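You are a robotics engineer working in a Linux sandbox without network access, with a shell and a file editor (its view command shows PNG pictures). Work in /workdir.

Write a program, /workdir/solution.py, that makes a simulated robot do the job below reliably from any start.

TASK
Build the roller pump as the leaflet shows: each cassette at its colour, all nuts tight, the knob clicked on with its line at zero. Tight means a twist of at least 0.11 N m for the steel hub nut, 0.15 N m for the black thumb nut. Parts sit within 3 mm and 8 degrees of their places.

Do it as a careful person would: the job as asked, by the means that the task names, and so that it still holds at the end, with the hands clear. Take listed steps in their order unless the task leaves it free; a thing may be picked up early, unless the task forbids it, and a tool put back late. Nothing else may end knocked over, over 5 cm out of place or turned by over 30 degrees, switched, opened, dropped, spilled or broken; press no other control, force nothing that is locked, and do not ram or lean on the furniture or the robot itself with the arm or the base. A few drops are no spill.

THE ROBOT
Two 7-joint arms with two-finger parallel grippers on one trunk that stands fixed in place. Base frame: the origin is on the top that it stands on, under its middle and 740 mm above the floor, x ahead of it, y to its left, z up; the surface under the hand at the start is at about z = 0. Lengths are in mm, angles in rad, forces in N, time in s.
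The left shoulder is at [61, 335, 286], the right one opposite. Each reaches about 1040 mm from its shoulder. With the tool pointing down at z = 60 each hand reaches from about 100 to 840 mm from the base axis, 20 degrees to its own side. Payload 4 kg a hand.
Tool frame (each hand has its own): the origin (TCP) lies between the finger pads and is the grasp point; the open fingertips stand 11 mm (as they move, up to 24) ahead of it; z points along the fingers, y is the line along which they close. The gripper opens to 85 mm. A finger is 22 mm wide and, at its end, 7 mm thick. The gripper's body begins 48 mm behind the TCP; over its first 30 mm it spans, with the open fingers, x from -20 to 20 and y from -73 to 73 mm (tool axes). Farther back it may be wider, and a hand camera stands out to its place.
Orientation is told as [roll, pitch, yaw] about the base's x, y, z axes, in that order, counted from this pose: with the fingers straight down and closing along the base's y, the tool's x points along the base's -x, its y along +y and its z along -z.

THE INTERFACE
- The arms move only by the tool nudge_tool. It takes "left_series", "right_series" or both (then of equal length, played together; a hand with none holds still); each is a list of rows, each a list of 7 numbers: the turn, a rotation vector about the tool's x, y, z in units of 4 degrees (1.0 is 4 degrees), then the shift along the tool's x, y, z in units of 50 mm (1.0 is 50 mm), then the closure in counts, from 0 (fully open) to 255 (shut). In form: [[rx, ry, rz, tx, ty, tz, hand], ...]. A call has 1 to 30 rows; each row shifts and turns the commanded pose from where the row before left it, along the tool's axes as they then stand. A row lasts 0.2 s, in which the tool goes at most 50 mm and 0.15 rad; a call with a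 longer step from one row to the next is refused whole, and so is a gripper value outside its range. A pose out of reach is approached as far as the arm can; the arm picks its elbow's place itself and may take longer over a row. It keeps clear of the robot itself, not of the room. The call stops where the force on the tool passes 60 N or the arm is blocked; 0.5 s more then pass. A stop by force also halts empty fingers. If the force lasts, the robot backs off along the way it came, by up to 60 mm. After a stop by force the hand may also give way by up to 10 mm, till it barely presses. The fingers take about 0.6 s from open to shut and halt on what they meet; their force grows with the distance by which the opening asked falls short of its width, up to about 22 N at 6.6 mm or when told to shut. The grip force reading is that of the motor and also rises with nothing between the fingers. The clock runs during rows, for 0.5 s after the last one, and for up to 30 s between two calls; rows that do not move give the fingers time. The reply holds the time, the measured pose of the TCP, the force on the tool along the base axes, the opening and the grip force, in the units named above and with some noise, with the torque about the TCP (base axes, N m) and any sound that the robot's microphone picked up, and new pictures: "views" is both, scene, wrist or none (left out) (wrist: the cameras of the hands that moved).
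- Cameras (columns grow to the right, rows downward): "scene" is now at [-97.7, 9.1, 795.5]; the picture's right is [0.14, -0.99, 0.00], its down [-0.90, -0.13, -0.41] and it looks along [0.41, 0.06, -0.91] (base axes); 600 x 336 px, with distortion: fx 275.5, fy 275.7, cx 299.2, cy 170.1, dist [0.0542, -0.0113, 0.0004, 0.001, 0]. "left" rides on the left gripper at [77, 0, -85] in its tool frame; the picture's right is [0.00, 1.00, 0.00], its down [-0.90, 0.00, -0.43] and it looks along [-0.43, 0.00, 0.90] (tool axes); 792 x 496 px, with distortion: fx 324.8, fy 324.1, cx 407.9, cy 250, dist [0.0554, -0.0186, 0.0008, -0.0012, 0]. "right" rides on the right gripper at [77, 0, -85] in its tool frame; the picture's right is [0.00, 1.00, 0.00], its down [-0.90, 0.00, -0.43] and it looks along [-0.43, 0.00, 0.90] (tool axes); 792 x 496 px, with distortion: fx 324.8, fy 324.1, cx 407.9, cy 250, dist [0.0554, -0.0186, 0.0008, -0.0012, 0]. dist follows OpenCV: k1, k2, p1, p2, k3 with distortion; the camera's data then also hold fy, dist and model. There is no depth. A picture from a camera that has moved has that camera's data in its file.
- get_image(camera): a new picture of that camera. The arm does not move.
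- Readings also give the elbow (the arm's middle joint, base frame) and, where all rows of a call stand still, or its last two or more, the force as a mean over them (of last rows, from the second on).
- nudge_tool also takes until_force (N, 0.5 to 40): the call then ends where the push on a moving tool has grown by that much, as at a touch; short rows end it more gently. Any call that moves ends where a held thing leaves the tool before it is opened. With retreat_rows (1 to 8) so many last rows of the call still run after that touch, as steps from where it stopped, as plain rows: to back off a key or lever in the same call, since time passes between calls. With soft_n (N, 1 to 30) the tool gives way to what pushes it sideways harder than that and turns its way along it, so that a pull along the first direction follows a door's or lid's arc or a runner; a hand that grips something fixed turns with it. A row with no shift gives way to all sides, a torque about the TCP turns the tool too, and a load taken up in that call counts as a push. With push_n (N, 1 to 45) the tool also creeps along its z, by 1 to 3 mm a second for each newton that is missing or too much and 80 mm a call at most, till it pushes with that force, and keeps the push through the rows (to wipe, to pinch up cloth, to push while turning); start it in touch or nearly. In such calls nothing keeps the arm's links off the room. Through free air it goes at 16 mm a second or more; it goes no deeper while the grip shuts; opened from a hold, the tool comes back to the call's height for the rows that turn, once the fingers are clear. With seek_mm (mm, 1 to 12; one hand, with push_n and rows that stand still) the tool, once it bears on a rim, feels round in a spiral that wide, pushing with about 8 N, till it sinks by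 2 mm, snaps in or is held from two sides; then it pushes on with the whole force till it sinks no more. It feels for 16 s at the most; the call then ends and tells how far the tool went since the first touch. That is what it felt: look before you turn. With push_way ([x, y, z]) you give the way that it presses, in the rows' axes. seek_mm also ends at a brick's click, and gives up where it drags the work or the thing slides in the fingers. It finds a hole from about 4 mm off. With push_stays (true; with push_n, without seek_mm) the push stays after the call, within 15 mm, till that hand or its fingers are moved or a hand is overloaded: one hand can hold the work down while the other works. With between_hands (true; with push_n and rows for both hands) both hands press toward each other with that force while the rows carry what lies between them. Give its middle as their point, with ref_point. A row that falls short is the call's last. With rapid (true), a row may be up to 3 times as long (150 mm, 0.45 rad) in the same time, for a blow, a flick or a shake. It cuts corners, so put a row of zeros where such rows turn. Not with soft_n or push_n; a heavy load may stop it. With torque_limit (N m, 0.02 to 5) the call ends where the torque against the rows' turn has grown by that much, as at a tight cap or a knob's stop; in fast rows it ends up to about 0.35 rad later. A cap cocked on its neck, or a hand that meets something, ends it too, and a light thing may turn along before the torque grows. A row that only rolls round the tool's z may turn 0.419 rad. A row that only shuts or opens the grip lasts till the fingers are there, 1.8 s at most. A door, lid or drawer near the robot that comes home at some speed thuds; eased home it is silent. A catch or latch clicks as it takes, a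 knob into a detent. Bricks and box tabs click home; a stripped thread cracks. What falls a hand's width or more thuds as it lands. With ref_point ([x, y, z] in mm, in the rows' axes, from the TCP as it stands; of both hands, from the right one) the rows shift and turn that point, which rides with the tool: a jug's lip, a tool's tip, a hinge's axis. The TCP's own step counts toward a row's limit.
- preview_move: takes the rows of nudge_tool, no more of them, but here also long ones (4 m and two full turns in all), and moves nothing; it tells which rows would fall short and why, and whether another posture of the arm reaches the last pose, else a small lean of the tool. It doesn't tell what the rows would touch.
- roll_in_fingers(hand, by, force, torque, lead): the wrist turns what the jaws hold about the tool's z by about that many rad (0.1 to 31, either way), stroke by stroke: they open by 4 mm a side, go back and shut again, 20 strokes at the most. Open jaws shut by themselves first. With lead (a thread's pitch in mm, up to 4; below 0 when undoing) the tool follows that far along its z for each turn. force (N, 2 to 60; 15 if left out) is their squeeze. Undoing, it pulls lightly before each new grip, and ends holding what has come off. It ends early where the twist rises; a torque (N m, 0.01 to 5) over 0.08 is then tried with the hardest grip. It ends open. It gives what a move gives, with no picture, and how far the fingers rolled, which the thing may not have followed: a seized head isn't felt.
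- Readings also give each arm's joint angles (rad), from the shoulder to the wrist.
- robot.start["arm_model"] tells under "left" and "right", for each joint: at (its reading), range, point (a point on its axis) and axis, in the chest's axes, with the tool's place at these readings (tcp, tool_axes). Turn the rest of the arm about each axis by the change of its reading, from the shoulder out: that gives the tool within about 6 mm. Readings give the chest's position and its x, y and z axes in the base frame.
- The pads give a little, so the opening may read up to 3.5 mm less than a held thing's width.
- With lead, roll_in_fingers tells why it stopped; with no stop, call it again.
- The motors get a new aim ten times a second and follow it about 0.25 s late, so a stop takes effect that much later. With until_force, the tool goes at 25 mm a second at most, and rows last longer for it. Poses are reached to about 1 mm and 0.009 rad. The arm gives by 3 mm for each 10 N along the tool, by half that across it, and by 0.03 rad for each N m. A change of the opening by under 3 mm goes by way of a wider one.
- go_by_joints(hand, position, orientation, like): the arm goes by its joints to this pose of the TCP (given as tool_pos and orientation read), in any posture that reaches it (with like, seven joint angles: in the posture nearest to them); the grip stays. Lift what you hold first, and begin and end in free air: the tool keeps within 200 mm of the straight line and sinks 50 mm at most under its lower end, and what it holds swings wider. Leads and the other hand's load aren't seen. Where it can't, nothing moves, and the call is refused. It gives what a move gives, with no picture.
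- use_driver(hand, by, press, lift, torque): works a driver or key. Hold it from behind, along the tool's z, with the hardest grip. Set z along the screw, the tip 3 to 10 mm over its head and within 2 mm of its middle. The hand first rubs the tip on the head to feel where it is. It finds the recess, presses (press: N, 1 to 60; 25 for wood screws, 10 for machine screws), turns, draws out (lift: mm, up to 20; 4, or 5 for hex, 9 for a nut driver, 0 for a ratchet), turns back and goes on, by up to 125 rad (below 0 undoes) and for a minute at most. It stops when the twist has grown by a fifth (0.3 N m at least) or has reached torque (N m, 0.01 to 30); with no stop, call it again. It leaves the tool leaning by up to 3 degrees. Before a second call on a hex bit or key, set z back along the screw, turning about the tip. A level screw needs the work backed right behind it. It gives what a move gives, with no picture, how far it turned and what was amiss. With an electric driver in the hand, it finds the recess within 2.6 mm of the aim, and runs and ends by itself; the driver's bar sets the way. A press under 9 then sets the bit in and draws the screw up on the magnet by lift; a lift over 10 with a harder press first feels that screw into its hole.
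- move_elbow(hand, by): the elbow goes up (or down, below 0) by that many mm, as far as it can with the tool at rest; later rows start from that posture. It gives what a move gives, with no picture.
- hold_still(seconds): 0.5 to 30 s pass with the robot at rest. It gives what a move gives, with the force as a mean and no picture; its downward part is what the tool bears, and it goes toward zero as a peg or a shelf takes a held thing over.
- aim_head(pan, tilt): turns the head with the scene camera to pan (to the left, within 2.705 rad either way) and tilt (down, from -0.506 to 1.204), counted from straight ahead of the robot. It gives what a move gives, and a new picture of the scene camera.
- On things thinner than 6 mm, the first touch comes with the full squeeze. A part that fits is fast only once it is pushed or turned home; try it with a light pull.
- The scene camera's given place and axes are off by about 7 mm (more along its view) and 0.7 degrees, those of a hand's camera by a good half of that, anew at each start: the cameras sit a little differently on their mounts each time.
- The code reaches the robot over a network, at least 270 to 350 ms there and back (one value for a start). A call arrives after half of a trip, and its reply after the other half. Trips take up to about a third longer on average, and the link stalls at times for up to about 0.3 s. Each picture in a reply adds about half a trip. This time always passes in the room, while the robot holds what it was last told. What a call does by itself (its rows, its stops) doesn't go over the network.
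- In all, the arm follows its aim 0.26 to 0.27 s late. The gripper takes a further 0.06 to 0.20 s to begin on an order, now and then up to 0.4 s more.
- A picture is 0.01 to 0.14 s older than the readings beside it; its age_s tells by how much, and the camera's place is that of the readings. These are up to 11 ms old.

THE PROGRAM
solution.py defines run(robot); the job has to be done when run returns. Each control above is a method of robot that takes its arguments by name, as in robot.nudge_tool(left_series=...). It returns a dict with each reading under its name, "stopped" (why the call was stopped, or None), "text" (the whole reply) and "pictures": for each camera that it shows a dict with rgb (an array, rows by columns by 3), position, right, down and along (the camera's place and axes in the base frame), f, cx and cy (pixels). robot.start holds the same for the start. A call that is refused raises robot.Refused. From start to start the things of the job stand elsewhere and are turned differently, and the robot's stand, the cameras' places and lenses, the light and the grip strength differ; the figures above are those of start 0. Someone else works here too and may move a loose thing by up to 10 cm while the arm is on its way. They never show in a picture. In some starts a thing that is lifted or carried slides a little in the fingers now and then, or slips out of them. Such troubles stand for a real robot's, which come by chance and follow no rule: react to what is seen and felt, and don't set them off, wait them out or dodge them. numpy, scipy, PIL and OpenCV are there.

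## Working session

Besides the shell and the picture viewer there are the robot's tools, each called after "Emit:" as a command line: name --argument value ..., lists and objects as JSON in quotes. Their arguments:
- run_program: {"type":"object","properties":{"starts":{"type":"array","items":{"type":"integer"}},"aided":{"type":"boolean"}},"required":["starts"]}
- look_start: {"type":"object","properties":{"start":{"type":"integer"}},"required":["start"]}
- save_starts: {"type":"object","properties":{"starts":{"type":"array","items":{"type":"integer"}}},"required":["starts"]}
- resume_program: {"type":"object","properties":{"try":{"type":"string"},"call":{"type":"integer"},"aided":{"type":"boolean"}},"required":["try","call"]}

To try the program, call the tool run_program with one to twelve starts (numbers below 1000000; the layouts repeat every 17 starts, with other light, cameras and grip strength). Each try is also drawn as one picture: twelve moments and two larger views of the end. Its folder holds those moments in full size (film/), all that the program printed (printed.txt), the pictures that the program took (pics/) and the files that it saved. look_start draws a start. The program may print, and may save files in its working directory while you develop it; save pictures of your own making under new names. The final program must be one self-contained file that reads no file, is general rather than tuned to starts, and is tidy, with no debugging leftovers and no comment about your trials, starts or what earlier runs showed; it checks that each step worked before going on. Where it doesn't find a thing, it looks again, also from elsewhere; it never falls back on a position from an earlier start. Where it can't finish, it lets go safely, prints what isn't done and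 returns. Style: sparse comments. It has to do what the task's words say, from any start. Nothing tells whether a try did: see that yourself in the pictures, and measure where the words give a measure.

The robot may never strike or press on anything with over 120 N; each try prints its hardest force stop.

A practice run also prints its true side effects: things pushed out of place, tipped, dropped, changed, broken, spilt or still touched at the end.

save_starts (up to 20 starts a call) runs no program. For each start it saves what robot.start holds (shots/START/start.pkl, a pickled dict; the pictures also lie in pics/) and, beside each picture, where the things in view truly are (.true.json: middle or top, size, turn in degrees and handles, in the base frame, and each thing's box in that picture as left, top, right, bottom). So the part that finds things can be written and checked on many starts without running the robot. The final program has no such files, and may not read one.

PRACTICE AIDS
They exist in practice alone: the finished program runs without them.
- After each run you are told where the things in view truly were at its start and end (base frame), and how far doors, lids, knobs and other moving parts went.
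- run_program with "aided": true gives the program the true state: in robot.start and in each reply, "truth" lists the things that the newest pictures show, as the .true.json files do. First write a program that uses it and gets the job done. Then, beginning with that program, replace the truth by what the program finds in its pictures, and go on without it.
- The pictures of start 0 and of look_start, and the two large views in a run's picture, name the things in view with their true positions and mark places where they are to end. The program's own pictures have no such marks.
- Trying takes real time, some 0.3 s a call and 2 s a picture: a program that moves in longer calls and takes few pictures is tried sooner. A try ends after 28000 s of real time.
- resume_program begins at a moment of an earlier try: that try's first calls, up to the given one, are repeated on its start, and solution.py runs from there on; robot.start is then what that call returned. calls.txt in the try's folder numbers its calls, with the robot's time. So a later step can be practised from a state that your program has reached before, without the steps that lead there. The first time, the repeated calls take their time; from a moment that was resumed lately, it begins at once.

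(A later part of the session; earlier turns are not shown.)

```bash
cd /workdir/dev; cat p5*.py
```

```text
# ---------------------------------------------------------------- planning

HOVER = 105.0
SPREAD = 13.0
RELEASE = 6.0
LEANS = np.radians([0, 12, -12, 24, -24, 36, -36, 48, -48])


class Grasp:
    """A way for a hand to take a part; tool is given in the part's frame."""

    def __init__(self, worth, arm, part, width, tool, landing=None):
        self.worth, self.arm, self.part, self.width, self.tool, self.landing = worth, arm, part, width, tool, landing

    @property
    def goal(self):
        return self.part.pose * self.tool


def best_first(grasps):
    return sorted(grasps, key=lambda grasp: -grasp.worth)


class Bench:
    """What is where, and which poses and ways are free."""

    def __init__(self, arms):
        self.arms = arms
        self.steps = leaflet_steps()
        self.seats = sum(self.steps, [])
        self.loose, self.failed = [], []
        self.drive = self.leaflet = self.rest = None
        self.rotor_turn = 0.0

    def other(self, arm):
        return self.arms[arm is self.arms[0]]

    def place_of(self, seat):
        turned = self.rotor_turn if seat.kind in (ROTOR, ROLLER, PLATE) else 0.0
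        return self.drive * Pose.level(0, 0, 0, turned) * seat.pose

    def open_seats(self, kind):
        return [seat for seat in self.seats if seat.kind is kind and not seat.filled]

    def mounted(self):
        return [Part(seat.kind, self.place_of(seat)) for seat in self.seats if seat.filled]

    # What is where

    def missing(self):
        """The kinds of which a part is neither on the drive nor known to lie somewhere."""
        return [kind for kind in KINDS if len(self.open_seats(kind)) > sum(p.kind.upright is kind for p in self.loose)]

    def vacant(self, spot):
        points = np.vstack([*(part.points for part in self.loose), *(self.place_of(seat).pos for seat in self.seats)])
        return np.linalg.norm(points[:, :2] - spot[:2], axis=1).min() > 6

    def add(self, part):
        self.loose.append(part)
        if part.kind is GUARD and abs(part.pose.pos[2] - GUARD.rest) < 0.1:
            if not self.rest or norm(part.pose.pos - self.rest.pos) > 35:
                self.rest = part.pose.raised(-GUARD.rest)

    def chart(self, views):
        return Chart(views, self.screens(), self.drive.pos[1])

    def take_stock(self, views):
        """Adds the upright parts that the views show."""
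        chart = self.chart(views)
        for kind in self.missing():
            for pose in search(chart, kind, 14):
                if self.vacant(pose.pos):
                    self.add(Part(kind, pose))
                if kind not in self.missing():
                    break

    def ledges(self):
        """Spots all over the deck and over the broad faces of what is mounted."""
        bodies = [(part.pose, part.kind.body) for part in self.mounted() if part.kind.radius > 20]
        for pose, body in [(self.drive, DRIVE_BODY), *bodies]:
            levels, counts = np.unique(-body[:, 2], return_counts=True)
            for x, y in 26 * np.unique(np.round(0.9 * body[:, :2] / 26), axis=0):
                yield pose.out([x, y, -levels[counts.argmax()]])

    def suspects(self, views, on_drive=False):
        """Missing parts that the views may show, as (match, part), the likeliest first."""
        chart, found = self.chart(views), []
        for kind in self.missing():
            for spot in self.ledges() if on_drive else islice(filter(self.vacant, chart.spots(kind)), 5):
                near = chart.best_views(kind, spot)
                if near:
                    part, edges = identify(near, kind, spot, chart.screens, 13 if on_drive else 0.5 * kind.face_radius + 5)
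                    colour = colour_match(near, part.kind, part.pose, chart.screens)
                    if self.vacant(part.pose.pos):
                        found.append((edges * min(1, 0.5 + 5 * colour), part))
        return sorted(found, key=lambda suspect: -suspect[0])

    def obstacles(self, arm, without=None):
        """Points on everything that this arm must keep off, but for one part."""
        points = [TRUNK_BODY, arm.column, self.other(arm).column, self.other(arm).parked_links]
        fixed = [(self.drive, DRIVE_BODY), (self.rest, REST_BODY),
                 (self.leaflet, LEAFLET_BODY) if self.leaflet else (Pose([0, 0, 0]), UNSEEN_BODY)]
        points += [pose.out(body) for pose, body in fixed if pose]
        return np.vstack(points + [part.points for part in self.loose + self.mounted() if part is not without])

    def screens(self):
        """Boxes round the big things that can hide a part."""
        boxes = [(Pose([0, 0, 22]), [50, 50, 24]), (Pose([-10, 0, 105]), [92, 26, 20]),
                 (Pose([-35, 0, 370]), [40, 24, 330])]
        boxes += [(Pose.level(*arm.shoulder[:2], 170, yaw), [47, 28, 175])
                  for arm in self.arms for yaw in (0, TAU / 6, TAU / 3)]
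        if self.drive:
            boxes.append((self.drive * Pose([-17, 0, -30]), [76, 81, 31]))
        if self.leaflet:
            boxes += [(self.leaflet * Pose([80, 0, 131], turn([0, np.pi / 6, 0])), [6, 213, 158]),
                      (self.leaflet * Pose([98, 0, 10]), [100, 213, 14])]
        return boxes

    def mounted_screens(self):
        boxes = [(part.pose, part.kind.body[np.abs(part.kind.body[:, 1]) <= 28])
                 for part in self.mounted() if part.kind is not GUARD]
        return [(pose * Pose((body.min(0) + body.max(0)) / 2), np.ptp(body, axis=0) / 2) for pose, body in boxes]

    # Where a hand can go

    def blind(self, arm, part, tool):
        """The share of the part's top that the camera cannot see from this pose."""
        eye = (tool * arm.camera.mount).pos
        return hidden(eye, part.pose.out(part.kind.top), self.screens()).mean()

    def viewpoints(self, part, first):
        """Poses for a near look at a part, each from another side, as (arm, pose)."""
        found = []
        for arm in self.arms:
            points = self.obstacles(arm)
            for yaw, lean, back in product(AROUND[::2], (0, 0.35, -0.35, 0.7), (95, 190)):
                tool = Pose(part.pose.pos, attitude(yaw) @ turn([0, lean, 0])).backed(back + part.kind.height)
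                roll = abs(arm.twist(tool) - np.pi)
                if arm.spare_reach(tool) > 10 and roll < 2.4 and clearance(tool, 85, points) > 25:
                    cost = (30 * self.blind(arm, part, tool) + 6 * abs(lean) + back / 25 + 0.7 * roll
                            + 4 * (arm is not first) + 5 * (arm.bends(tool)[0] < 0.03))
                    found.append((cost, arm, tool))
        sides = []
        for _, arm, tool in sorted(found, key=lambda option: option[0]):
            side = (tool * arm.camera.mount).pos - part.pose.pos
            if all(side @ other < 0.87 * norm(side) for other in sides):
                sides.append(side / norm(side))
                yield arm, tool

    def room(self, arm, tool, width, spread, points):
        """How well the hand fits at a pose and on its way there; below 0 it does not."""
        roll, hover = abs(arm.twist(tool) - np.pi), tool.backed(HOVER)
        margins = [min(map(arm.spare_reach, (tool, hover, hover.lifted(195)))) / 2, (np.pi - 0.5 - roll) * 25]
        points = points[np.linalg.norm(points[:, :2] - tool.pos[:2], axis=1) < 420]
        for back, opening in ((0, width + spread), (0, width), (45, width + spread), (HOVER, width + spread)):
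            if min(margins) < 0:
                break
            margins.append(clearance(tool.backed(back), opening, points) - 2)
        return min(*margins, 15) - 0.2 * roll * (min(margins) > 1)

    def feasible(self, part, ways):
        """Those of the ways (worth, width, tool, landing) that a hand has room for, as grasps."""
        grasps = []
        for arm in self.arms:
            points = self.obstacles(arm, part)
            for worth, width, tool, landing in ways:
                goal = part.pose * tool
                room = self.room(arm, goal, width, SPREAD, points)
                failures = sum(norm(goal.pos - bad.pos) < 8 and norm(goal.axes - bad.axes) < 0.45 for bad in self.failed)
                if room >= 0 and failures < 2:
                    blind = sum(self.blind(arm, part, goal.backed(back)) for back in (20, HOVER))
                    worth += min(room, 10) + 0.1 * room - 4 * blind - 8 * failures - norm(goal.pos - arm.shoulder) / 150
                    grasps.append(Grasp(worth, arm, part, width, tool, landing))
        return best_first(grasps)

    def best_turn(self, arm, seat, width, tool):
        """The room at a seat, and the part's turn there that gives the most."""
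        points, place = self.obstacles(arm), self.place_of(seat)
        turns = np.arange(0, TAU - 0.01, seat.kind.period or TAU / 24)
        if not seat.kind.period:
            turns = turns - yaw_and_lean(tool.axes)[0]
        rooms = [self.room(arm, place * Pose.level(0, 0, 0, t) * tool, width, RELEASE, points) for t in turns]
        return max(rooms), turns[np.argmax(rooms)]

    def mountings(self, part):
        """Grasps with which an upright part can also be put on its seat."""
        kind, seat = part.kind, self.open_seats(part.kind)[0]
        ways = [(-3 * rank, grip.width, grip.tool(turned), None)
                for rank, grip in enumerate(kind.grips[:2 if kind is GUARD else 1]) for turned in grip.turns]
        grasps, rooms = [], {}
        for grasp in self.feasible(part, ways):
            key = grasp.arm, round(yaw_and_lean(grasp.tool.axes)[0] % kind.period, 2) if kind.period else 0
            if key not in rooms:
                rooms[key] = self.best_turn(grasp.arm, seat, grasp.width, grasp.tool)[0]
            if rooms[key] >= 0:
                grasp.worth += min(rooms[key], 6)
                grasps.append(grasp)
        return best_first(grasps)

    def rightings(self, part):
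        """Grasps with which a tipped part can be set down turned."""
        lie = part.kind
        return self.feasible(part, [(worth, lie.width, Pose.level(0, 0, 0, yaw) * tool, lie.landing(by, -about_z(yaw)[:, 1]))
                                    for yaw in lie.yaws[::2] for worth, tool, by in lie.righting_grasps])

    def movings(self, part):
        """Any grasps, also with a leaning hand, with which a part can be taken elsewhere."""
        return self.feasible(part, [(-6 * abs(lean) - 3 * bool(rank), grip.width, grip.tool(turned + yaw, lean), None)
                                    for rank, grip in enumerate(part.kind.grips)
                                    for yaw, turned, lean in product(part.kind.yaws[:12:2], grip.turns, LEANS)])

    def free_places(self, grasp):
        """Poses in which a part held so can be set down, the nearest first."""
        part, landing = grasp.part, grasp.landing or Pose([0, 0, 0])
        tips = (landing * grasp.tool).out([[x, 0, tip_reach(grasp.width)] for x in (-11, 11)])
        landing = landing.raised(max(0.0, 1.3 - tips[:, 2].min()))
        points = self.obstacles(grasp.arm, part)
        low = points[points[:, 2] < 200, :2]
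        spots = [np.array([x, y + self.drive.pos[1]]) for x in range(150, 560, 25) for y in range(-500, 501, 25)]
        for spot in sorted(spots, key=lambda s: norm(s - part.pose.pos[:2])):
            if (275 < min(norm(spot - arm.shoulder[:2]) for arm in self.arms) < 600
                    and np.linalg.norm(low - spot, axis=1).min() > part.kind.radius + 45):
                for turned in np.radians([0, 30, -30, 60, -60, 90, -90, 135, -135, 180]):
                    pose = Pose.level(*spot, 0, part.pose.yaw + turned) * landing
                    if self.room(grasp.arm, pose * grasp.tool, grasp.width, SPREAD, points) > 7:
                        yield pose

    def handy_place(self, grasp):
        """The nearest free place from which the part could be mounted or turned over, or None."""
        part, pose = grasp.part, grasp.part.pose
        for place in islice(self.free_places(grasp), 0, 90, 3):
            part.pose = Pose.level(*place.pos[:2], 0, place.yaw)
            onward = self.mountings(part) if part.kind in KINDS else self.rightings(part)
            part.pose = pose
            if onward and norm(place.pos - pose.pos) + 100 * norm(place.axes - pose.axes) > 20:
                return place
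        return None

    def route(self, arm, goal):
        """Stops of a free way to goal, if possible one on which the upper arm never leans back."""
        points, start = self.obstacles(arm), arm.pose
        load = arm.load.kind.radius if arm.load else 0.0
        if clearance(goal, 0, points) < 1:
            raise Trouble(f'no room for the {arm.name} hand')
        need = min(22, *(clearance(pose, arm.width, points, load) - 3 for pose in (start, goal)))
        least_lean = min(0.03, *(arm.bends(pose)[0] - 0.02 for pose in (start, goal)))
        ways = [[goal]] + [[start.lifted(z), goal.lifted(z), goal] for z in (195, 260, 350)]
        for z, azimuth, radius in product((195, 350), range(-100, 101, 25), (270, 350, 430)):
            via = arm.at(azimuth, radius, z, np.degrees(arm.twist(start) + arm.twist(goal)) / 2)
            ways.append([start.lifted(z), via, goal.lifted(z), goal])
        best = -np.inf, None
        for way in sorted(ways, key=lambda w: sum(norm(a.pos - b.pos) for a, b in zip([start] + w, w))):
            way = [b for a, b in zip([start] + way, way) if norm(a.pos - b.pos) > 1 or b is goal]
            poses = arm.track(way, step=30)
            margin = min(0.0, *(arm.bends(pose)[0] - least_lean for pose in poses))
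            for pose in poses:
                if margin <= best[0]:
                    break
                margin = min(margin, clearance(pose, arm.width, points, load) - need, arm.spare_reach(pose) + 6)
            if margin == 0:
                return way
            if margin > best[0]:
                best = margin, way
        if best[0] < min(-1, 4 - need):
            raise Trouble(f'no free way for the {arm.name} hand')
        return best[1]
```

```bash
cd /workdir/dev; sed -n 1,260p p6*.py
```

```text
# ---------------------------------------------------------------- the job

# Places to look from, for the left and the right hand: azimuth, radius and twist.
LOOKOUTS = ([(-10, 420, 30), (-55, 320, 180), (0, 320, 180)],
            [(-10, 400, 30), (-45, 320, 180), (10, 320, 180), (55, 320, 180)])
MORE_LOOKOUTS = ([(-40, 330, 100), (-40, 330, 260), (-72, 320, 130), (20, 320, 200)],
                 [(40, 330, 260), (40, 330, 100), (72, 320, 230), (-30, 330, 260), (-80, 320, 180)])
TRIES = 8


class Job:
    def __init__(self, robot):
        self.robot = robot
        self.arms = [Arm(robot, 'left'), Arm(robot, 'right')]
        self.bench = Bench(self.arms)
        self.last_arm = self.arms[0]
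        self.begun = None
        self.search_due = self.drive_lost = False

    def build(self):
        self.persist(self.survey)
        checkpoint(self, 'surveyed')  #D
        for step in self.bench.steps:
            while not all(seat.filled for seat in step):
                self.persist(self.mount, step)
                checkpoint(self, 'seat %d' % (sum(s.filled for s in self.bench.seats) - 1))  #D

    def persist(self, action, *arguments):
        for _ in range(TRIES):
            try:
                return action(*arguments)
            except (Trouble, self.robot.Refused) as trouble:
                print(f'Trying again: {trouble}')
                report(self)  #D
                self.search_due = True
                self.get_clear(self.last_arm)
        raise Stuck('too many tries')

    def get_clear(self, arm):
        """Lifts a hand clear of the work, with its load if it still has it."""
        arm.play(arm.still(2))
        if arm.width < 5:
            arm.load = None
        if not arm.load:
            arm.jaws(arm.width + RELEASE)
        if arm.pose.pos[2] < 190:
            out = arm.pose.raised(60) if arm.load else arm.pose.backed(60)
            arm.play(arm.rows(arm.track([out, out.lifted(150)], 20)))

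    def withdraw(self):
        """Sets down what a hand still holds, and takes both hands out of the way."""
        for arm in self.last_arm, self.bench.other(self.last_arm):
            for action in (self.set_down, self.lower_and_open, self.park):
                try:
                    if arm.load or action == self.park:
                        action(arm)
                except (Trouble, self.robot.Refused) as trouble:
                    print(f'While letting go: {trouble}')
                    self.get_clear(arm)

    def lower_and_open(self, arm):
        arm.feel(arm.pose.raised(-arm.pose.pos[2]), 4, step=10)
        self.release(arm)
        self.get_clear(arm)

    # Moving and looking

    def travel(self, arm, goal):
        self.last_arm = arm
        arm.unwind()
        arm.move(*self.bench.route(arm, goal), step=35 if arm.load else 45)
        arm.lift_elbow()

    def park(self, arm):
        if norm(arm.pose.pos - arm.parking.pos) > 15:
            if not arm.load:
                arm.aim_jaws(85)
            self.travel(arm, arm.parking)

    def go(self, arm, goal):
        self.park(self.bench.other(arm))
        self.travel(arm, goal)

    def can_reach(self, arm, *goals):
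        self.park(self.bench.other(arm))
        try:
            return arm.can_follow([*self.bench.route(arm, goals[0].backed(HOVER)), *goals])
        except Trouble:
            return False

    def lookouts(self, table):
        return [(arm, arm.at(azimuth, radius, 315, twist))
                for arm, rows in zip(self.arms, table) for azimuth, radius, twist in rows]

    def look_from(self, places):
        for arm, pose in places:
            try:
                arm.aim_jaws(85)
                self.go(arm, pose)
            except Trouble as trouble:
                print(f'No look from there: {trouble}')
                self.get_clear(self.last_arm)
                continue
            yield arm.look()

    def look_at(self, part, count):
        return list(islice(self.look_from(islice(self.bench.viewpoints(part, self.last_arm), count + 2)), count))

    def survey(self):
        bench = self.bench
        for arm in self.arms:
            if arm.pose.pos[2] < 315:
                arm.move(arm.pose.lifted(325))
        views = list(self.look_from(self.lookouts(LOOKOUTS)))
        more = self.look_from(self.lookouts(MORE_LOOKOUTS))
        while True:
            bench.leaflet, bench.drive = None, find_drive(views)
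            bench.leaflet = bench.drive and find_leaflet(bench.chart(views))
            if bench.leaflet:
                break
            views.append(next(more, None))
            if not views[-1]:
                raise Trouble('the drive or the leaflet is not in sight')
        for arm in self.arms[::-1]:
            views += self.calibrate(arm, [view for view in views if view.camera is arm.camera])
        rough, bench.leaflet = bench.leaflet, None
        bench.leaflet = find_leaflet(bench.chart(views)) or rough
        bench.take_stock(views)
        while bench.missing() and (view := next(more, None)):
            dbg('still missing', [kind.name for kind in bench.missing()])  #D
            views.append(view)
            bench.take_stock(views)

    def calibrate(self, arm, far_views):
        """Finds the camera's error on its mount from the drive's marks, seen from three sides."""
        bench, views = self.bench, []
        middle = Pose(bench.drive.out([-2, 0, 0]), attitude(0))
        for twist in np.radians([250, 160, 70]):
            axes = attitude(arm.azimuth(middle) - twist)
            self.go(arm, Pose(middle.pos - axes @ [-40, 0, 92], axes))
            views.append(arm.look())

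        def pose_in(x, view):
            return (view.tool * camera_mount(x[:6])).inverse() * bench.drive * Pose.level(x[6], x[7], 0, x[8])

        x, spread = np.zeros(9), [6] * 3 + [0.02] * 3 + [5, 5, 0.03]
        for some, reaches in ((views, [24, 16, 14, 8, 4, 2, 2]), (views + far_views, [5, 3, 2, 2])):
            x, share = fit_outline(some, lambda eye: MARK_OUTLINE, pose_in, x, spread, reaches)
            dbg('calibrated', arm.name, x, share)  #D
            if share < 0.5:
                raise Trouble(f'the {arm.name} camera does not show the drive where it was')
        arm.camera.mount = camera_mount(x[:6])
        bench.drive = bench.drive * Pose.level(x[6], x[7], 0, x[8])
        return views

    def find_drive_again(self):
        for view in self.look_from(self.lookouts(LOOKOUTS) + self.lookouts(MORE_LOOKOUTS)):
            rough = find_drive([view])
            if rough:
                pose, share = fit_level([view], lambda eye: MARK_OUTLINE, rough)
                if share > 0.45:
                    self.bench.drive, self.drive_lost = pose, False
                    return
        raise Trouble('the drive is not in sight')

    def inspect(self, guess):
        """Looks from two sides at a place where a part may lie, and takes note of how it does."""
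        bench, kind = self.bench, guess.kind.upright
        views, screens = self.look_at(guess, 2), bench.screens()
        if not views:
            return
        floor = guess.points[:, 2].min()
        spot = np.array([*guess.pose.pos[:2], floor * (floor > DECK / 2)])
        part, edges = identify(views, kind, spot, screens, 5 + kind.face_radius / 2)
        there = edges > 0.3
        if part.kind is kind:
            part.pose, sharp, colour = locate(views, kind, part.pose, screens, 2)
            there = sharp > 0.85 * kind.sure and colour > 0.1
            dbg('  upright', sharp, colour)  #D
        dbg('inspected', kind.name, kind.lies.index(part.kind), part.pose.pos, np.degrees(part.pose.yaw), edges, there)  #D
        if there and bench.vacant(part.pose.pos):
            bench.add(part)

    def suspects(self):
        """Where missing parts seem to lie, seen from round the hand, from over the drive and from all round."""
        bench, arm, views = self.bench, self.last_arm, []
        below = Pose([*arm.pose.pos[:2], 250], attitude(0))
        near = [Pose(below.pos, attitude(arm.azimuth(below) - twist)) * Pose([20, 0, 0]) for twist in np.radians([180, 270, 90])]
        near = [(arm, pose) for pose in near if arm.spare_reach(pose) > 0 and clearance(pose, 85, bench.obstacles(arm)) > 20]
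        wide = sorted(self.lookouts(LOOKOUTS), key=lambda place: place[0] is not arm)
        rounds = [near, wide, self.lookouts(MORE_LOOKOUTS)]
        rounds.insert(1 if norm((below.pos - bench.drive.pos)[:2]) < 160 else 2, None)
        for places in rounds:
            if places is None:
                over = self.look_at(Part(ROTOR, bench.drive.raised(POST_TOP)), 2)
                yield from (part for match, part in bench.suspects(over, on_drive=True)[:3] if match > 0.25)
                continue
            for view in self.look_from(places):
                views.append(view)
                yield from (part for match, part in bench.suspects(views)[:2] if match > 0.3)
        yield from (part for _, part in bench.suspects(views)[:4])

    def find_missing(self):
        self.search_due, seen = False, []
        for part in self.suspects():
            if part.kind.upright in self.bench.missing() and all(norm(part.pose.pos - spot) > 8 for spot in seen):
                dbg('suspect', part.kind.name, part.pose.pos)  #D
                seen.append(part.pose.pos)
                self.inspect(part)
                if not self.bench.missing():
                    break

    # Taking and setting down

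    def sight(self, arm, part, close):
        """Corrects the pose of a loose part by a new picture."""
        view, screens, kind = arm.look(), self.bench.screens(), part.kind
        if self.bench.blind(arm, part, view.tool) > 0.5:
            return
        if close:
            pose, share = fit_level([view], kind.outline, part.pose, screens)
            there = share > (0.5 if kind in KINDS else 0.3)
            dbg('close', pose.pos - part.pose.pos, np.degrees(pose.yaw - part.pose.yaw), share)  #D
        else:
            pose, edges, colour = locate([view], kind, part.pose, screens, 6)
            there = edges > 0.85 * kind.sure and (colour > 0.1 or kind not in KINDS)
            dbg('sight', pose.pos - part.pose.pos, np.degrees(pose.yaw - part.pose.yaw), edges, colour)  #D
        if not there:
            self.bench.loose.remove(part)
            raise Trouble(f'the {kind.name} is not where it was')
        change, part.pose = part.pose.inverse() * pose, pose
        if norm(change.pos) > 5 or abs(change.yaw) > 0.2:
            raise Trouble(f'the {kind.name} does not lie as it seemed to')

    def pick(self, grasp):
        arm, part, name = grasp.arm, grasp.part, grasp.part.kind.name
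        dbg('pick', name, part.kind.upright.lies.index(part.kind), part.pose.pos, arm.name, grasp.worth, grasp.width, np.degrees(yaw_and_lean(grasp.goal.axes)[1]), np.degrees(arm.twist(grasp.goal)))  #D
        arm.aim_jaws(grasp.width + SPREAD)
        self.go(arm, grasp.goal.backed(HOVER))
        self.sight(arm, part, close=False)
        nearest = grasp.tool.into(part.kind.body)[:, 2].min()
        arm.move(grasp.goal.backed(tip_reach(grasp.width) - nearest + 9))
        self.sight(arm, part, close=True)
        if arm.feel(grasp.goal, 6, step=5):
            self.bench.failed.append(grasp.goal)
            raise Trouble(f'the fingers met something at the {name}')
        arm.settle(grasp.goal, 0.8, 2)
        arm.jaws(0)
        view = arm.look()
        dbg('shut', arm.width, arm.pose.into(grasp.goal.pos), arm.force)  #D
        if abs(arm.width - grasp.width) > 3.5:
            arm.jaws(grasp.width + SPREAD)
            self.bench.failed.append(grasp.goal)
            raise Trouble(f'the {name} was not gripped')
        arm.load = Load(part, view)
        self.bench.loose.remove(part)
        lifted = arm.pose.raised(12 if arm.pose.axes[2, 2] < -0.6 else 50)
        arm.move(lifted, lifted.backed(HOVER - 12), step=25)
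```

```bash
cd /workdir/dev; sed -n 260,500p p6*.py; cat dev_truth.py dev_tail.py x6.py x3.py
```

```text
        arm.move(lifted, lifted.backed(HOVER - 12), step=25)

    def set_down(self, arm, place=None):
        """Puts the load at a place, or at the nearest free one, and takes note of how it lies then."""
        load = arm.load
        if not place:
            held = Grasp(0, arm, Part(load.kind, arm.pose * load.pose), load.width, load.pose.inverse())
            place = self.bench.handy_place(held) or next(self.bench.free_places(held), None)
            if not place:
                raise Trouble(f'no free place for the {load.kind.name}')
        self.go(arm, (place * load.pose.inverse()).raised(90))
        arm.move((place * load.pose.inverse()).raised(25))
        sure = load.kind in KINDS and load.follow(arm.look()) != 'unclear'
        goal = place * load.pose.inverse()
        arm.move(goal.raised(10))
        arm.feel(goal.raised(-6), 3, step=2)
        dbg('set down', place.pos, arm.pose.pos - goal.pos, arm.force)  #D
        part = Part(load.kind, Pose.level(*(arm.pose * load.pose).out(load.kind.middle)[:2], 0, place.yaw))
        part.pose = part.pose * Pose(-load.kind.middle * [1, 1, 0])
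        sure = sure and abs(arm.pose.pos[2] - goal.pos[2]) < 3
        arm.jaws(load.width + SPREAD)
        arm.load = None
        arm.move(arm.pose.backed(45), arm.pose.backed(45).raised(60), step=25)
        if sure:
            self.bench.add(part)
        else:
            self.search_due = True
            self.inspect(part)

    def bring_out(self, part):
        """Turns a tipped part over, or takes an awkward one to where it is handier; tells whether it could."""
        bench = self.bench
        rightings = [] if part.kind in KINDS else bench.rightings(part)[:10]
        for grasp in chain(rightings, islice(bench.movings(part), 15)):
            for place in islice(bench.free_places(grasp), 0, 12, 3) if grasp.landing else [bench.handy_place(grasp)]:
                goals = place and [grasp.goal, grasp.goal.raised(90), (place * grasp.tool).raised(90), place * grasp.tool]
                if place and self.can_reach(grasp.arm, *goals):
                    self.pick(grasp)
                    self.set_down(grasp.arm, place)
                    return True
        return False

    def parts_for(self, kinds):
        bench = self.bench
        for searches in range(3):
            parts = [part for part in bench.loose if part.kind.upright in kinds]
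            if parts and not (self.search_due and bench.missing()):
                return parts
            if searches < 2:
                self.find_missing()
        raise Stuck(f'no {kinds[0].name} is to be found')

    def fetch(self, step):
        """Takes a part for one of a step's open seats; gives the hand and the seat."""
        bench, kinds = self.bench, [seat.kind for seat in step if not seat.filled]
        for _ in range(TRIES):
            parts = self.parts_for(kinds)
            for grasp in best_first(grasp for part in parts if part.kind in kinds for grasp in bench.mountings(part)[:3]):
                if self.can_reach(grasp.arm, grasp.goal):
                    self.pick(grasp)
                    return grasp.arm, bench.open_seats(grasp.part.kind)[0]
            beside = [p for p in bench.loose if p not in parts and norm(p.pose.pos - parts[0].pose.pos) < 100]
            if not any(map(self.bring_out, parts + beside)):
                break
        raise Trouble(f'no hand can take the {kinds[0].name}')

    # Fitting

    def find_seats(self, view):
        """Corrects the poses of the drive and its rotor by a picture."""
        bench = self.bench
        pose, share = fit_level([view], lambda eye: MARK_OUTLINE, bench.drive, bench.mounted_screens(), 1.5)
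        dbg('drive', (bench.drive.inverse() * pose).pos, np.degrees(pose.yaw), share)  #D
        if share < 0.3:
            self.drive_lost = True
            raise Trouble('the drive is not where it was')
        bench.drive = pose
        rotor, rollers, plate = bench.steps[:3]
        if rotor[0].filled and not plate[0].filled:
            place = bench.place_of(rotor[0])
            turned, share = fit_outline([view], lambda eye: filled_rotor_outline(eye, [s.filled for s in rollers]),
                                        lambda x, v: v.eye.inverse() * place * Pose.level(x[0], x[1], 0, x[2]),
                                        np.zeros(3), [0.7, 0.7, 0.05], (4, 3, 2, 1.5))
            dbg('rotor', turned[:2], np.degrees(bench.rotor_turn + turned[2]), share)  #D
            if share > 0.4:
                bench.rotor_turn += turned[2]

    def seat_pose(self, arm, seat, width, tool):
        """The pose that a part held so is to have on its seat."""
        room, turned = self.bench.best_turn(arm, seat, width, tool)
        if room < -1.5:
            raise Trouble(f'the {seat.kind.name} cannot be fitted as it is held')
        return self.bench.place_of(seat) * Pose.level(0, 0, 0, turned)

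    def line_up(self, arm, seat, place):
        """Brings the load to rest just over its post; gives the tool's pose with the load seated."""
        for _ in range(4):
            goal = place * arm.load.pose.inverse()
            arm.move(goal.raised(seat.entry + 12))
            arm.move(goal.raised(seat.entry + 3))
            arm.settle(goal.raised(seat.entry + 3))
            if arm.load.follow(arm.look()) == 'steady':
                return goal
            arm.move(arm.pose.raised(10))
        raise Trouble(f'the {seat.kind.name} does not sit steadily in the fingers')

    def push_home(self, arm, goal):
        """Lowers the load over its post; tells whether it came down on its seat."""
        if not arm.feel(goal.raised(3), 6, step=3):
            arm.feel(goal.raised(-4), 4, step=1)
        dbg('felt', arm.pose.pos - goal.pos, arm.force)  #D
        for options in ({}, {'seek_mm': 3}):
            if arm.pose.pos[2] - goal.pos[2] < 1.5:
                break
            arm.play(arm.still(2 if options else 8), push_n=9, **options)
            dbg('pushed', options, arm.pose.pos - goal.pos, arm.force)  #D
        miss = arm.pose.pos - goal.pos
        return -3.5 < miss[2] < 1.5 and norm(miss[:2]) < 3

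    def start_thread(self, arm, seat, goal):
        """Sets a nut on its post and gives it a quarter turn under a light push."""
        if not arm.feel(goal.raised(seat.entry - 5), 4, step=1.5):
            return False
        dbg('felt', arm.pose.pos - goal.pos, arm.force)  #D
        post, start, arm.load = self.bench.place_of(seat), arm.pose, None
        arm.play(arm.rows([post * Pose.level(0, 0, 0, -0.14 * k) * post.inverse() * start for k in range(1, 13)]), push_n=4)
        dbg('started', arm.pose.pos - goal.pos, arm.force)  #D
        return True

    def release(self, arm):
        arm.jaws(arm.width + RELEASE + 2 * (arm.width > 18))
        arm.load = None

    def put_on(self, arm, seat):
        load, arm.heard = arm.load, ''
        above = max(seat.entry, POST_TOP - seat.pose.pos[2]) + 28
        self.go(arm, (self.seat_pose(arm, seat, load.width, load.pose.inverse()) * load.pose.inverse()).raised(above))
        self.begun = arm, seat
        for _ in range(3):
            view = arm.look()
            if load.follow(view) == 'unclear':
                raise Trouble(f'the {seat.kind.name} does not show well in the fingers')
            self.find_seats(view)
            goal = self.line_up(arm, seat, self.seat_pose(arm, seat, load.width, load.pose.inverse()))
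            if self.start_thread(arm, seat, goal) if seat.torque else self.push_home(arm, goal):
                self.release(arm)
                return
            arm.move(arm.pose.lifted(goal.pos[2] + above), step=15)
        raise Trouble(f'the {seat.kind.name} does not go on')

    def tighten(self, arm, seat, rise):
        """Turns a nut that stands this high over its seat until the twist rises."""
        post = self.bench.place_of(seat).raised(rise)
        arm.settle(Pose(post.pos, about_z(yaw_and_lean(arm.pose.axes)[0])) * seat.kind.grips[0].tool(0), 0.6, 3)
        for _ in range(ROLLS):
            arm.note(self.robot.roll_in_fingers(hand=arm.name, by=TURNS, force=15, torque=seat.torque, lead=1.0))
            arm.aim_jaws(arm.width)
            dbg('rolled', arm.pose.pos - post.pos, arm.force, arm.width)  #D
            if QUICK: return  #D
            if 'torque asked for' in (arm.reply['stopped'] or ''):
                return
            if arm.reply['stopped']:
                break
        raise Trouble(f'the {seat.kind.name} does not get tight')

    def click_on(self, arm, seat):
        """Presses on the knob with shut fingers unless it has been heard to catch."""
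        top = self.bench.place_of(seat).pos + (KNOB.height + tip_reach(0)) * UP
        for force in (8, 14, 20, None):
            if arm.heard.rfind('snap') > arm.heard.rfind('pop'):
                return
            if not force:
                raise Trouble('the knob does not click')
            arm.jaws(0)
            arm.move(Pose(top + 10 * UP, attitude(yaw_and_lean(arm.pose.axes)[0])))
            arm.feel(arm.pose.raised(-20), force, step=1)
            dbg('pressed', arm.pose.pos - top, arm.force, arm.heard)  #D
            arm.move(arm.pose.raised(80))

    def on_post(self, views, seat, strictness):
        """The pose in which the views show a part on a seat's post, or None."""
        place = self.bench.place_of(seat)
        found = [locate(views, seat.kind, place.raised(rise), [], 1.5) for rise in (0, 3.5, 7)]
        dbg('on post', *[((place.inverse() * p).pos, round(np.degrees((place.inverse() * p).yaw), 1), round(e, 2)) for p, e, _ in found])  #D
        pose, edges, _ = max(found, key=lambda fit: fit[1] - 0.04 * norm((fit[0].pos - place.pos) * [1, 1, 0.1]))
        return pose if edges > strictness * seat.kind.sure and norm((pose.pos - place.pos)[:2]) < 2.5 else None

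    def sits_well(self, seat, pose):
        miss = self.bench.place_of(seat).inverse() * pose
        return miss.pos[2] < 3 and abs(wrap(miss.yaw, seat.kind.period or TAU)) < 0.12

    def take_up_again(self, step):
        """After a mishap at a seat: the hand and the seat if the missing part is on a post, and how high."""
        bench, (arm, begun) = self.bench, self.begun
        if begun.kind in bench.missing():
            views = self.look_at(Part(begun.kind, bench.place_of(begun)), 2)
            for seat in bench.open_seats(begun.kind):
                pose = views and self.on_post(views, seat, 0.85)
                if pose and (seat.torque or self.sits_well(seat, pose)):
                    return arm, seat, pose.pos[2] - bench.place_of(seat).pos[2]
                if pose:
                    bench.add(Part(seat.kind, pose))
                    break
        self.begun = None
        return None

    def mount(self, step):
        """Fills one of a step's open seats."""
        bench = self.bench
        for arm in self.arms:
            if arm.load:
                self.set_down(arm)
        if self.drive_lost:
            self.find_drive_again()
        again = self.begun and self.take_up_again(step)
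        if again:
            arm, seat, rise = again
            grip = seat.kind.grips[0]
            goal = self.seat_pose(arm, seat, grip.width, grip.tool(grip.turns[0])).raised(rise) * grip.tool(grip.turns[0])
            arm.aim_jaws(grip.width + SPREAD)
            self.go(arm, goal.raised(90))
            if seat.torque and arm.feel(goal, 6, step=10):
                raise Trouble(f'the fingers met something at the {seat.kind.name}')
        else:
            arm, seat = self.fetch(step)
            self.put_on(arm, seat)
            rise = seat.entry - 0.5
        if seat.torque:
            self.tighten(arm, seat, rise)
        if seat.torque or not again:
            arm.move(arm.pose.raised(90))
        if seat.kind is KNOB:
            self.click_on(arm, seat)
        views = [arm.look()]
        if QUICK and seat.torque: self.on_post(views, seat, 0.6); seat.filled, self.begun = True, None; return  #D
        pose = self.on_post(views, seat, 0.6)
        if not (pose and self.sits_well(seat, pose)):
            raise Trouble(f'the {seat.kind.name} does not sit well')
        seat.filled, self.begun = True, None

KIND_OF = {'pump rotor': ROTOR, 'pump roller': ROLLER, 'rotor plate': PLATE, 'blue hose cassette': BLUE,
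           'orange hose cassette': ORANGE, 'pump guard': GUARD, 'steel hub nut': HUB_NUT,
           'black thumb nut': THUMB_NUT, 'speed knob': KNOB}


def truth_pose(t):
    n = t['name']
    P = Pose.level(*t['centre'][:2], t['foot_top_z'][0], np.radians(t['yaw']))
    if 'cassette' in n: return P * Pose([17, 0, 0])
    if n == 'speed knob': return P * Pose.level(0, 0, 0, np.pi / 2)
    if n == 'leaflet': return P * Pose.level(0, 0, 0, np.pi / 2) * Pose([-98, 0, 0])
    if n == 'pump drive': return P * Pose.level(0, 0, 0, np.pi / 2) * Pose([17.02, 0.05, DECK])
    return P


def fill_from_truth(bench, things):
    bench.loose = []
    for t in things:
        n = t['name']
        if n in KIND_OF: bench.loose.append(Part(KIND_OF[n], truth_pose(t)))
        elif n == 'leaflet': bench.leaflet = truth_pose(t)
        elif n == 'pump drive': bench.drive = truth_pose(t)
        elif n == 'guard rest': bench.rest = truth_pose(t)


import pickle, time, traceback
np.set_printoptions(precision=2, suppress=True, linewidth=200)
LOG, STATE = [], dict(calls=0, t=0.0, tag='')
BY_NAME = {k.name: k for k in KINDS}
QUICK, ROLLS, TURNS = False, 4, 12.5


import builtins
DBG = open('dbg.txt', 'w')
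def print(*a, **k):
    k.pop('flush', None)
    builtins.print(*a, file=DBG, flush=True, **k)
def say(*a):
    builtins.print(*a); print(*a)


def dbg(*a):
    STATE['tag'] = str(a[0])
    print('[%d %.0f]' % (STATE['calls'], STATE['t']), *(('%.2f' % x) if isinstance(x, (float, np.floating)) else x for x in a), flush=True)


class Recorder:
    def __init__(self, robot):
        self._r, self.start, self.Refused = robot, robot.start, robot.Refused

    def __getattr__(self, name):
        def call(**kw):
            STATE['calls'] += 1
            r = getattr(self._r, name)(**kw)
            STATE['t'] = r.get('t', STATE['t'])
            odd = [l for l in r['text'].split('\n') if l and not l.startswith(('t:', 'left_', 'right_', 'chest', 'head', 'left joints', 'right joints', 'every row')) and 'picture' not in l[:30]]
            if odd: print('   <%d %s>' % (STATE['calls'], name), ' | '.join(odd)[:600], flush=True)
            keep = {k: v for k, v in r.items() if k != 'text'}
            if r.get('pictures'):
                keep['pictures'] = {h: {**p, 'rgb': cv2.imencode('.jpg', p['rgb'], [1, 97, cv2.IMWRITE_JPEG_SAMPLING_FACTOR, cv2.IMWRITE_JPEG_SAMPLING_FACTOR_444])[1]} for h, p in r['pictures'].items()}
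            LOG.append((STATE['calls'], name, kw, keep))
            return r
        return call


def pk(p): return None if p is None else (p.pos, p.axes)
def up(p): return None if p is None else Pose(*p)


def snapshot(job):
    b = job.bench
    return dict(calls=STATE['calls'], cams=[(pk(a.camera.mount), a.camera.biases, a.closure) for a in job.arms], drive=pk(b.drive),
                leaflet=pk(b.leaflet), rest=pk(b.rest), turn=b.rotor_turn, filled=[s.filled for s in b.seats],
                loose=[(p.kind.name, pk(p.pose)) for p in b.loose], lies=[p.kind.upright.lies.index(p.kind) for p in b.loose])


def restore(job, s):
    b = job.bench
    STATE['calls'] = s['calls']
    for a, (e, bi, c) in zip(job.arms, s['cams']):
        a.camera.mount, a.camera.biases, a.closure = up(e) if len(e) == 2 else camera_mount(e), bi, c
        a.camera.bias = turn(np.mean(bi, 0))
    b.drive, b.leaflet, b.rest, b.rotor_turn = up(s['drive']), up(s['leaflet']), up(s['rest']), s['turn']
    for seat, f in zip(b.seats, s['filled']): seat.filled = f
    b.loose = [Part(BY_NAME[n].lies[i], up(p)) for (n, p), i in zip(s['loose'], s.get('lies', [0] * 20))]


SNAPS = []


def checkpoint(job, name):
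    SNAPS.append((name, snapshot(job)))
    dbg('CHECKPOINT', name)


def report(job):
    arm = job.last_arm
    dbg('  at', arm.name, arm.pose.pos, np.degrees(yaw_and_lean(arm.pose.axes)[1]), arm.width, arm.force)


def run(robot):
    robot = Recorder(robot)
    try:
        experiment(robot)
    except Exception:
        say(traceback.format_exc()[-400:])
        print(traceback.format_exc())
    print('cpu', time.process_time())
    pickle.dump((LOG, SNAPS), open('log.pkl', 'wb'))


def resume(robot, run, name):
    import glob
    snaps = dict(pickle.load(open(glob.glob('/workdir/runs/%s*/log.pkl' % run)[0], 'rb'))[1])
    job = Job.__new__(Job)
    if 'arm_model' not in robot.start:
        robot.start = {**robot.start, 'arm_model': pickle.load(open('/workdir/shots/0/start.pkl', 'rb'))['arm_model']}
    job.__init__(robot)
    restore(job, snaps[name])
    return job



def true_state(arm, kind, near):
    c = [x for x in arm.reply.get('truth') or [] if KIND_OF.get(x['name']) is kind]
    c.sort(key=lambda x: norm(np.subtract(x['centre'][:2], near[:2])))
    return c and (c[0]['centre'], c[0]['tilt'])


def experiment(robot):
    job = Job(robot)
    job.persist(job.survey)
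    bench = job.bench
    rng = np.random.default_rng(int(robot.start['right_tool_pos'][0] * 10))
    checkpoint(job, 'surveyed')
    order = [ROLLER, HUB_NUT, KNOB, PLATE, THUMB_NUT, ROTOR, BLUE, GUARD]
    k0 = int(rng.integers(8))
    result = []
    inspect = job.inspect

    def told(guess):
        inspect(guess)
        dbg('   truth', true_state(job.last_arm, guess.kind.upright, guess.pose.pos))
    job.inspect = told

    def mend():
        for _ in range(8):
            if bench.missing():
                job.find_missing()
                if bench.missing(): raise Stuck('not found')
            odd = [p for p in bench.loose if p.kind not in KINDS or (p.kind is GUARD and not bench.mountings(p))]
            if not odd: return
            beside = [p for p in bench.loose if p not in odd and norm(p.pose.pos - odd[0].pose.pos) < 100]
            if not any(map(job.bring_out, odd + beside)): raise Trouble('no hand can')
        raise Stuck('rounds')

    def step():
        for arm in job.arms:
            if arm.load: job.set_down(arm)
        mend()

    for kind in (order * 3)[k0:]:
        if STATE['t'] > 560: break
        ways = best_first(g for p in bench.loose if p.kind is kind for g in bench.mountings(p)[:1])
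        if not ways: continue
        grasp, t0 = ways[0], STATE['t']
        arm = grasp.arm
        try:
            job.pick(grasp)
            if kind is not GUARD:
                held = Grasp(0, arm, Part(kind, arm.pose * arm.load.pose), arm.load.width, arm.load.pose.inverse())
                spot = next(bench.free_places(held)).pos
                high = rng.uniform(70, 130)
                for yaw in rng.permutation(AROUND):
                    goal = Pose(spot + high * UP, attitude(yaw) @ turn([0, 1.35, 0]))
                    if (clearance(goal, 85, bench.obstacles(arm)) > 15 and arm.spare_reach(goal) > 20
                            and abs(arm.twist(goal) - np.pi) < 2.2 and job.can_reach(arm, goal)):
                        job.go(arm, goal)
                        break
            else:
                arm.move(Pose(arm.pose.out([rng.uniform(-40, 40), rng.uniform(-35, 35), 0]), arm.pose.axes))
            arm.jaws(arm.width + 14)
            arm.load = None
            job.get_clear(arm)
            dbg('DROPPED', kind.name, arm.pose.pos)
        except Trouble as e:
            dbg('trouble in setup', e)
            job.get_clear(arm)
        n0, t1 = STATE['calls'], STATE['t']
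        try:
            job.persist(step)
            result.append('%s %.0fs' % (kind.name, STATE['t'] - t1))
            checkpoint(job, 'mended %d' % len(result))
        except Stuck as e:
            result.append('%s STUCK %s' % (kind.name, e))
            break
    say(result)
    job.withdraw()


def experiment(robot):
    global QUICK, ROLLS, TURNS
    QUICK, ROLLS, TURNS = True, 1, 4.0
    job = Job(robot)
    try:
        job.build()
    except Stuck as stuck:
        say('Stuck:', stuck)
    job.withdraw()
    say('open:', [s.kind.name for s in job.bench.seats if not s.filled])
```

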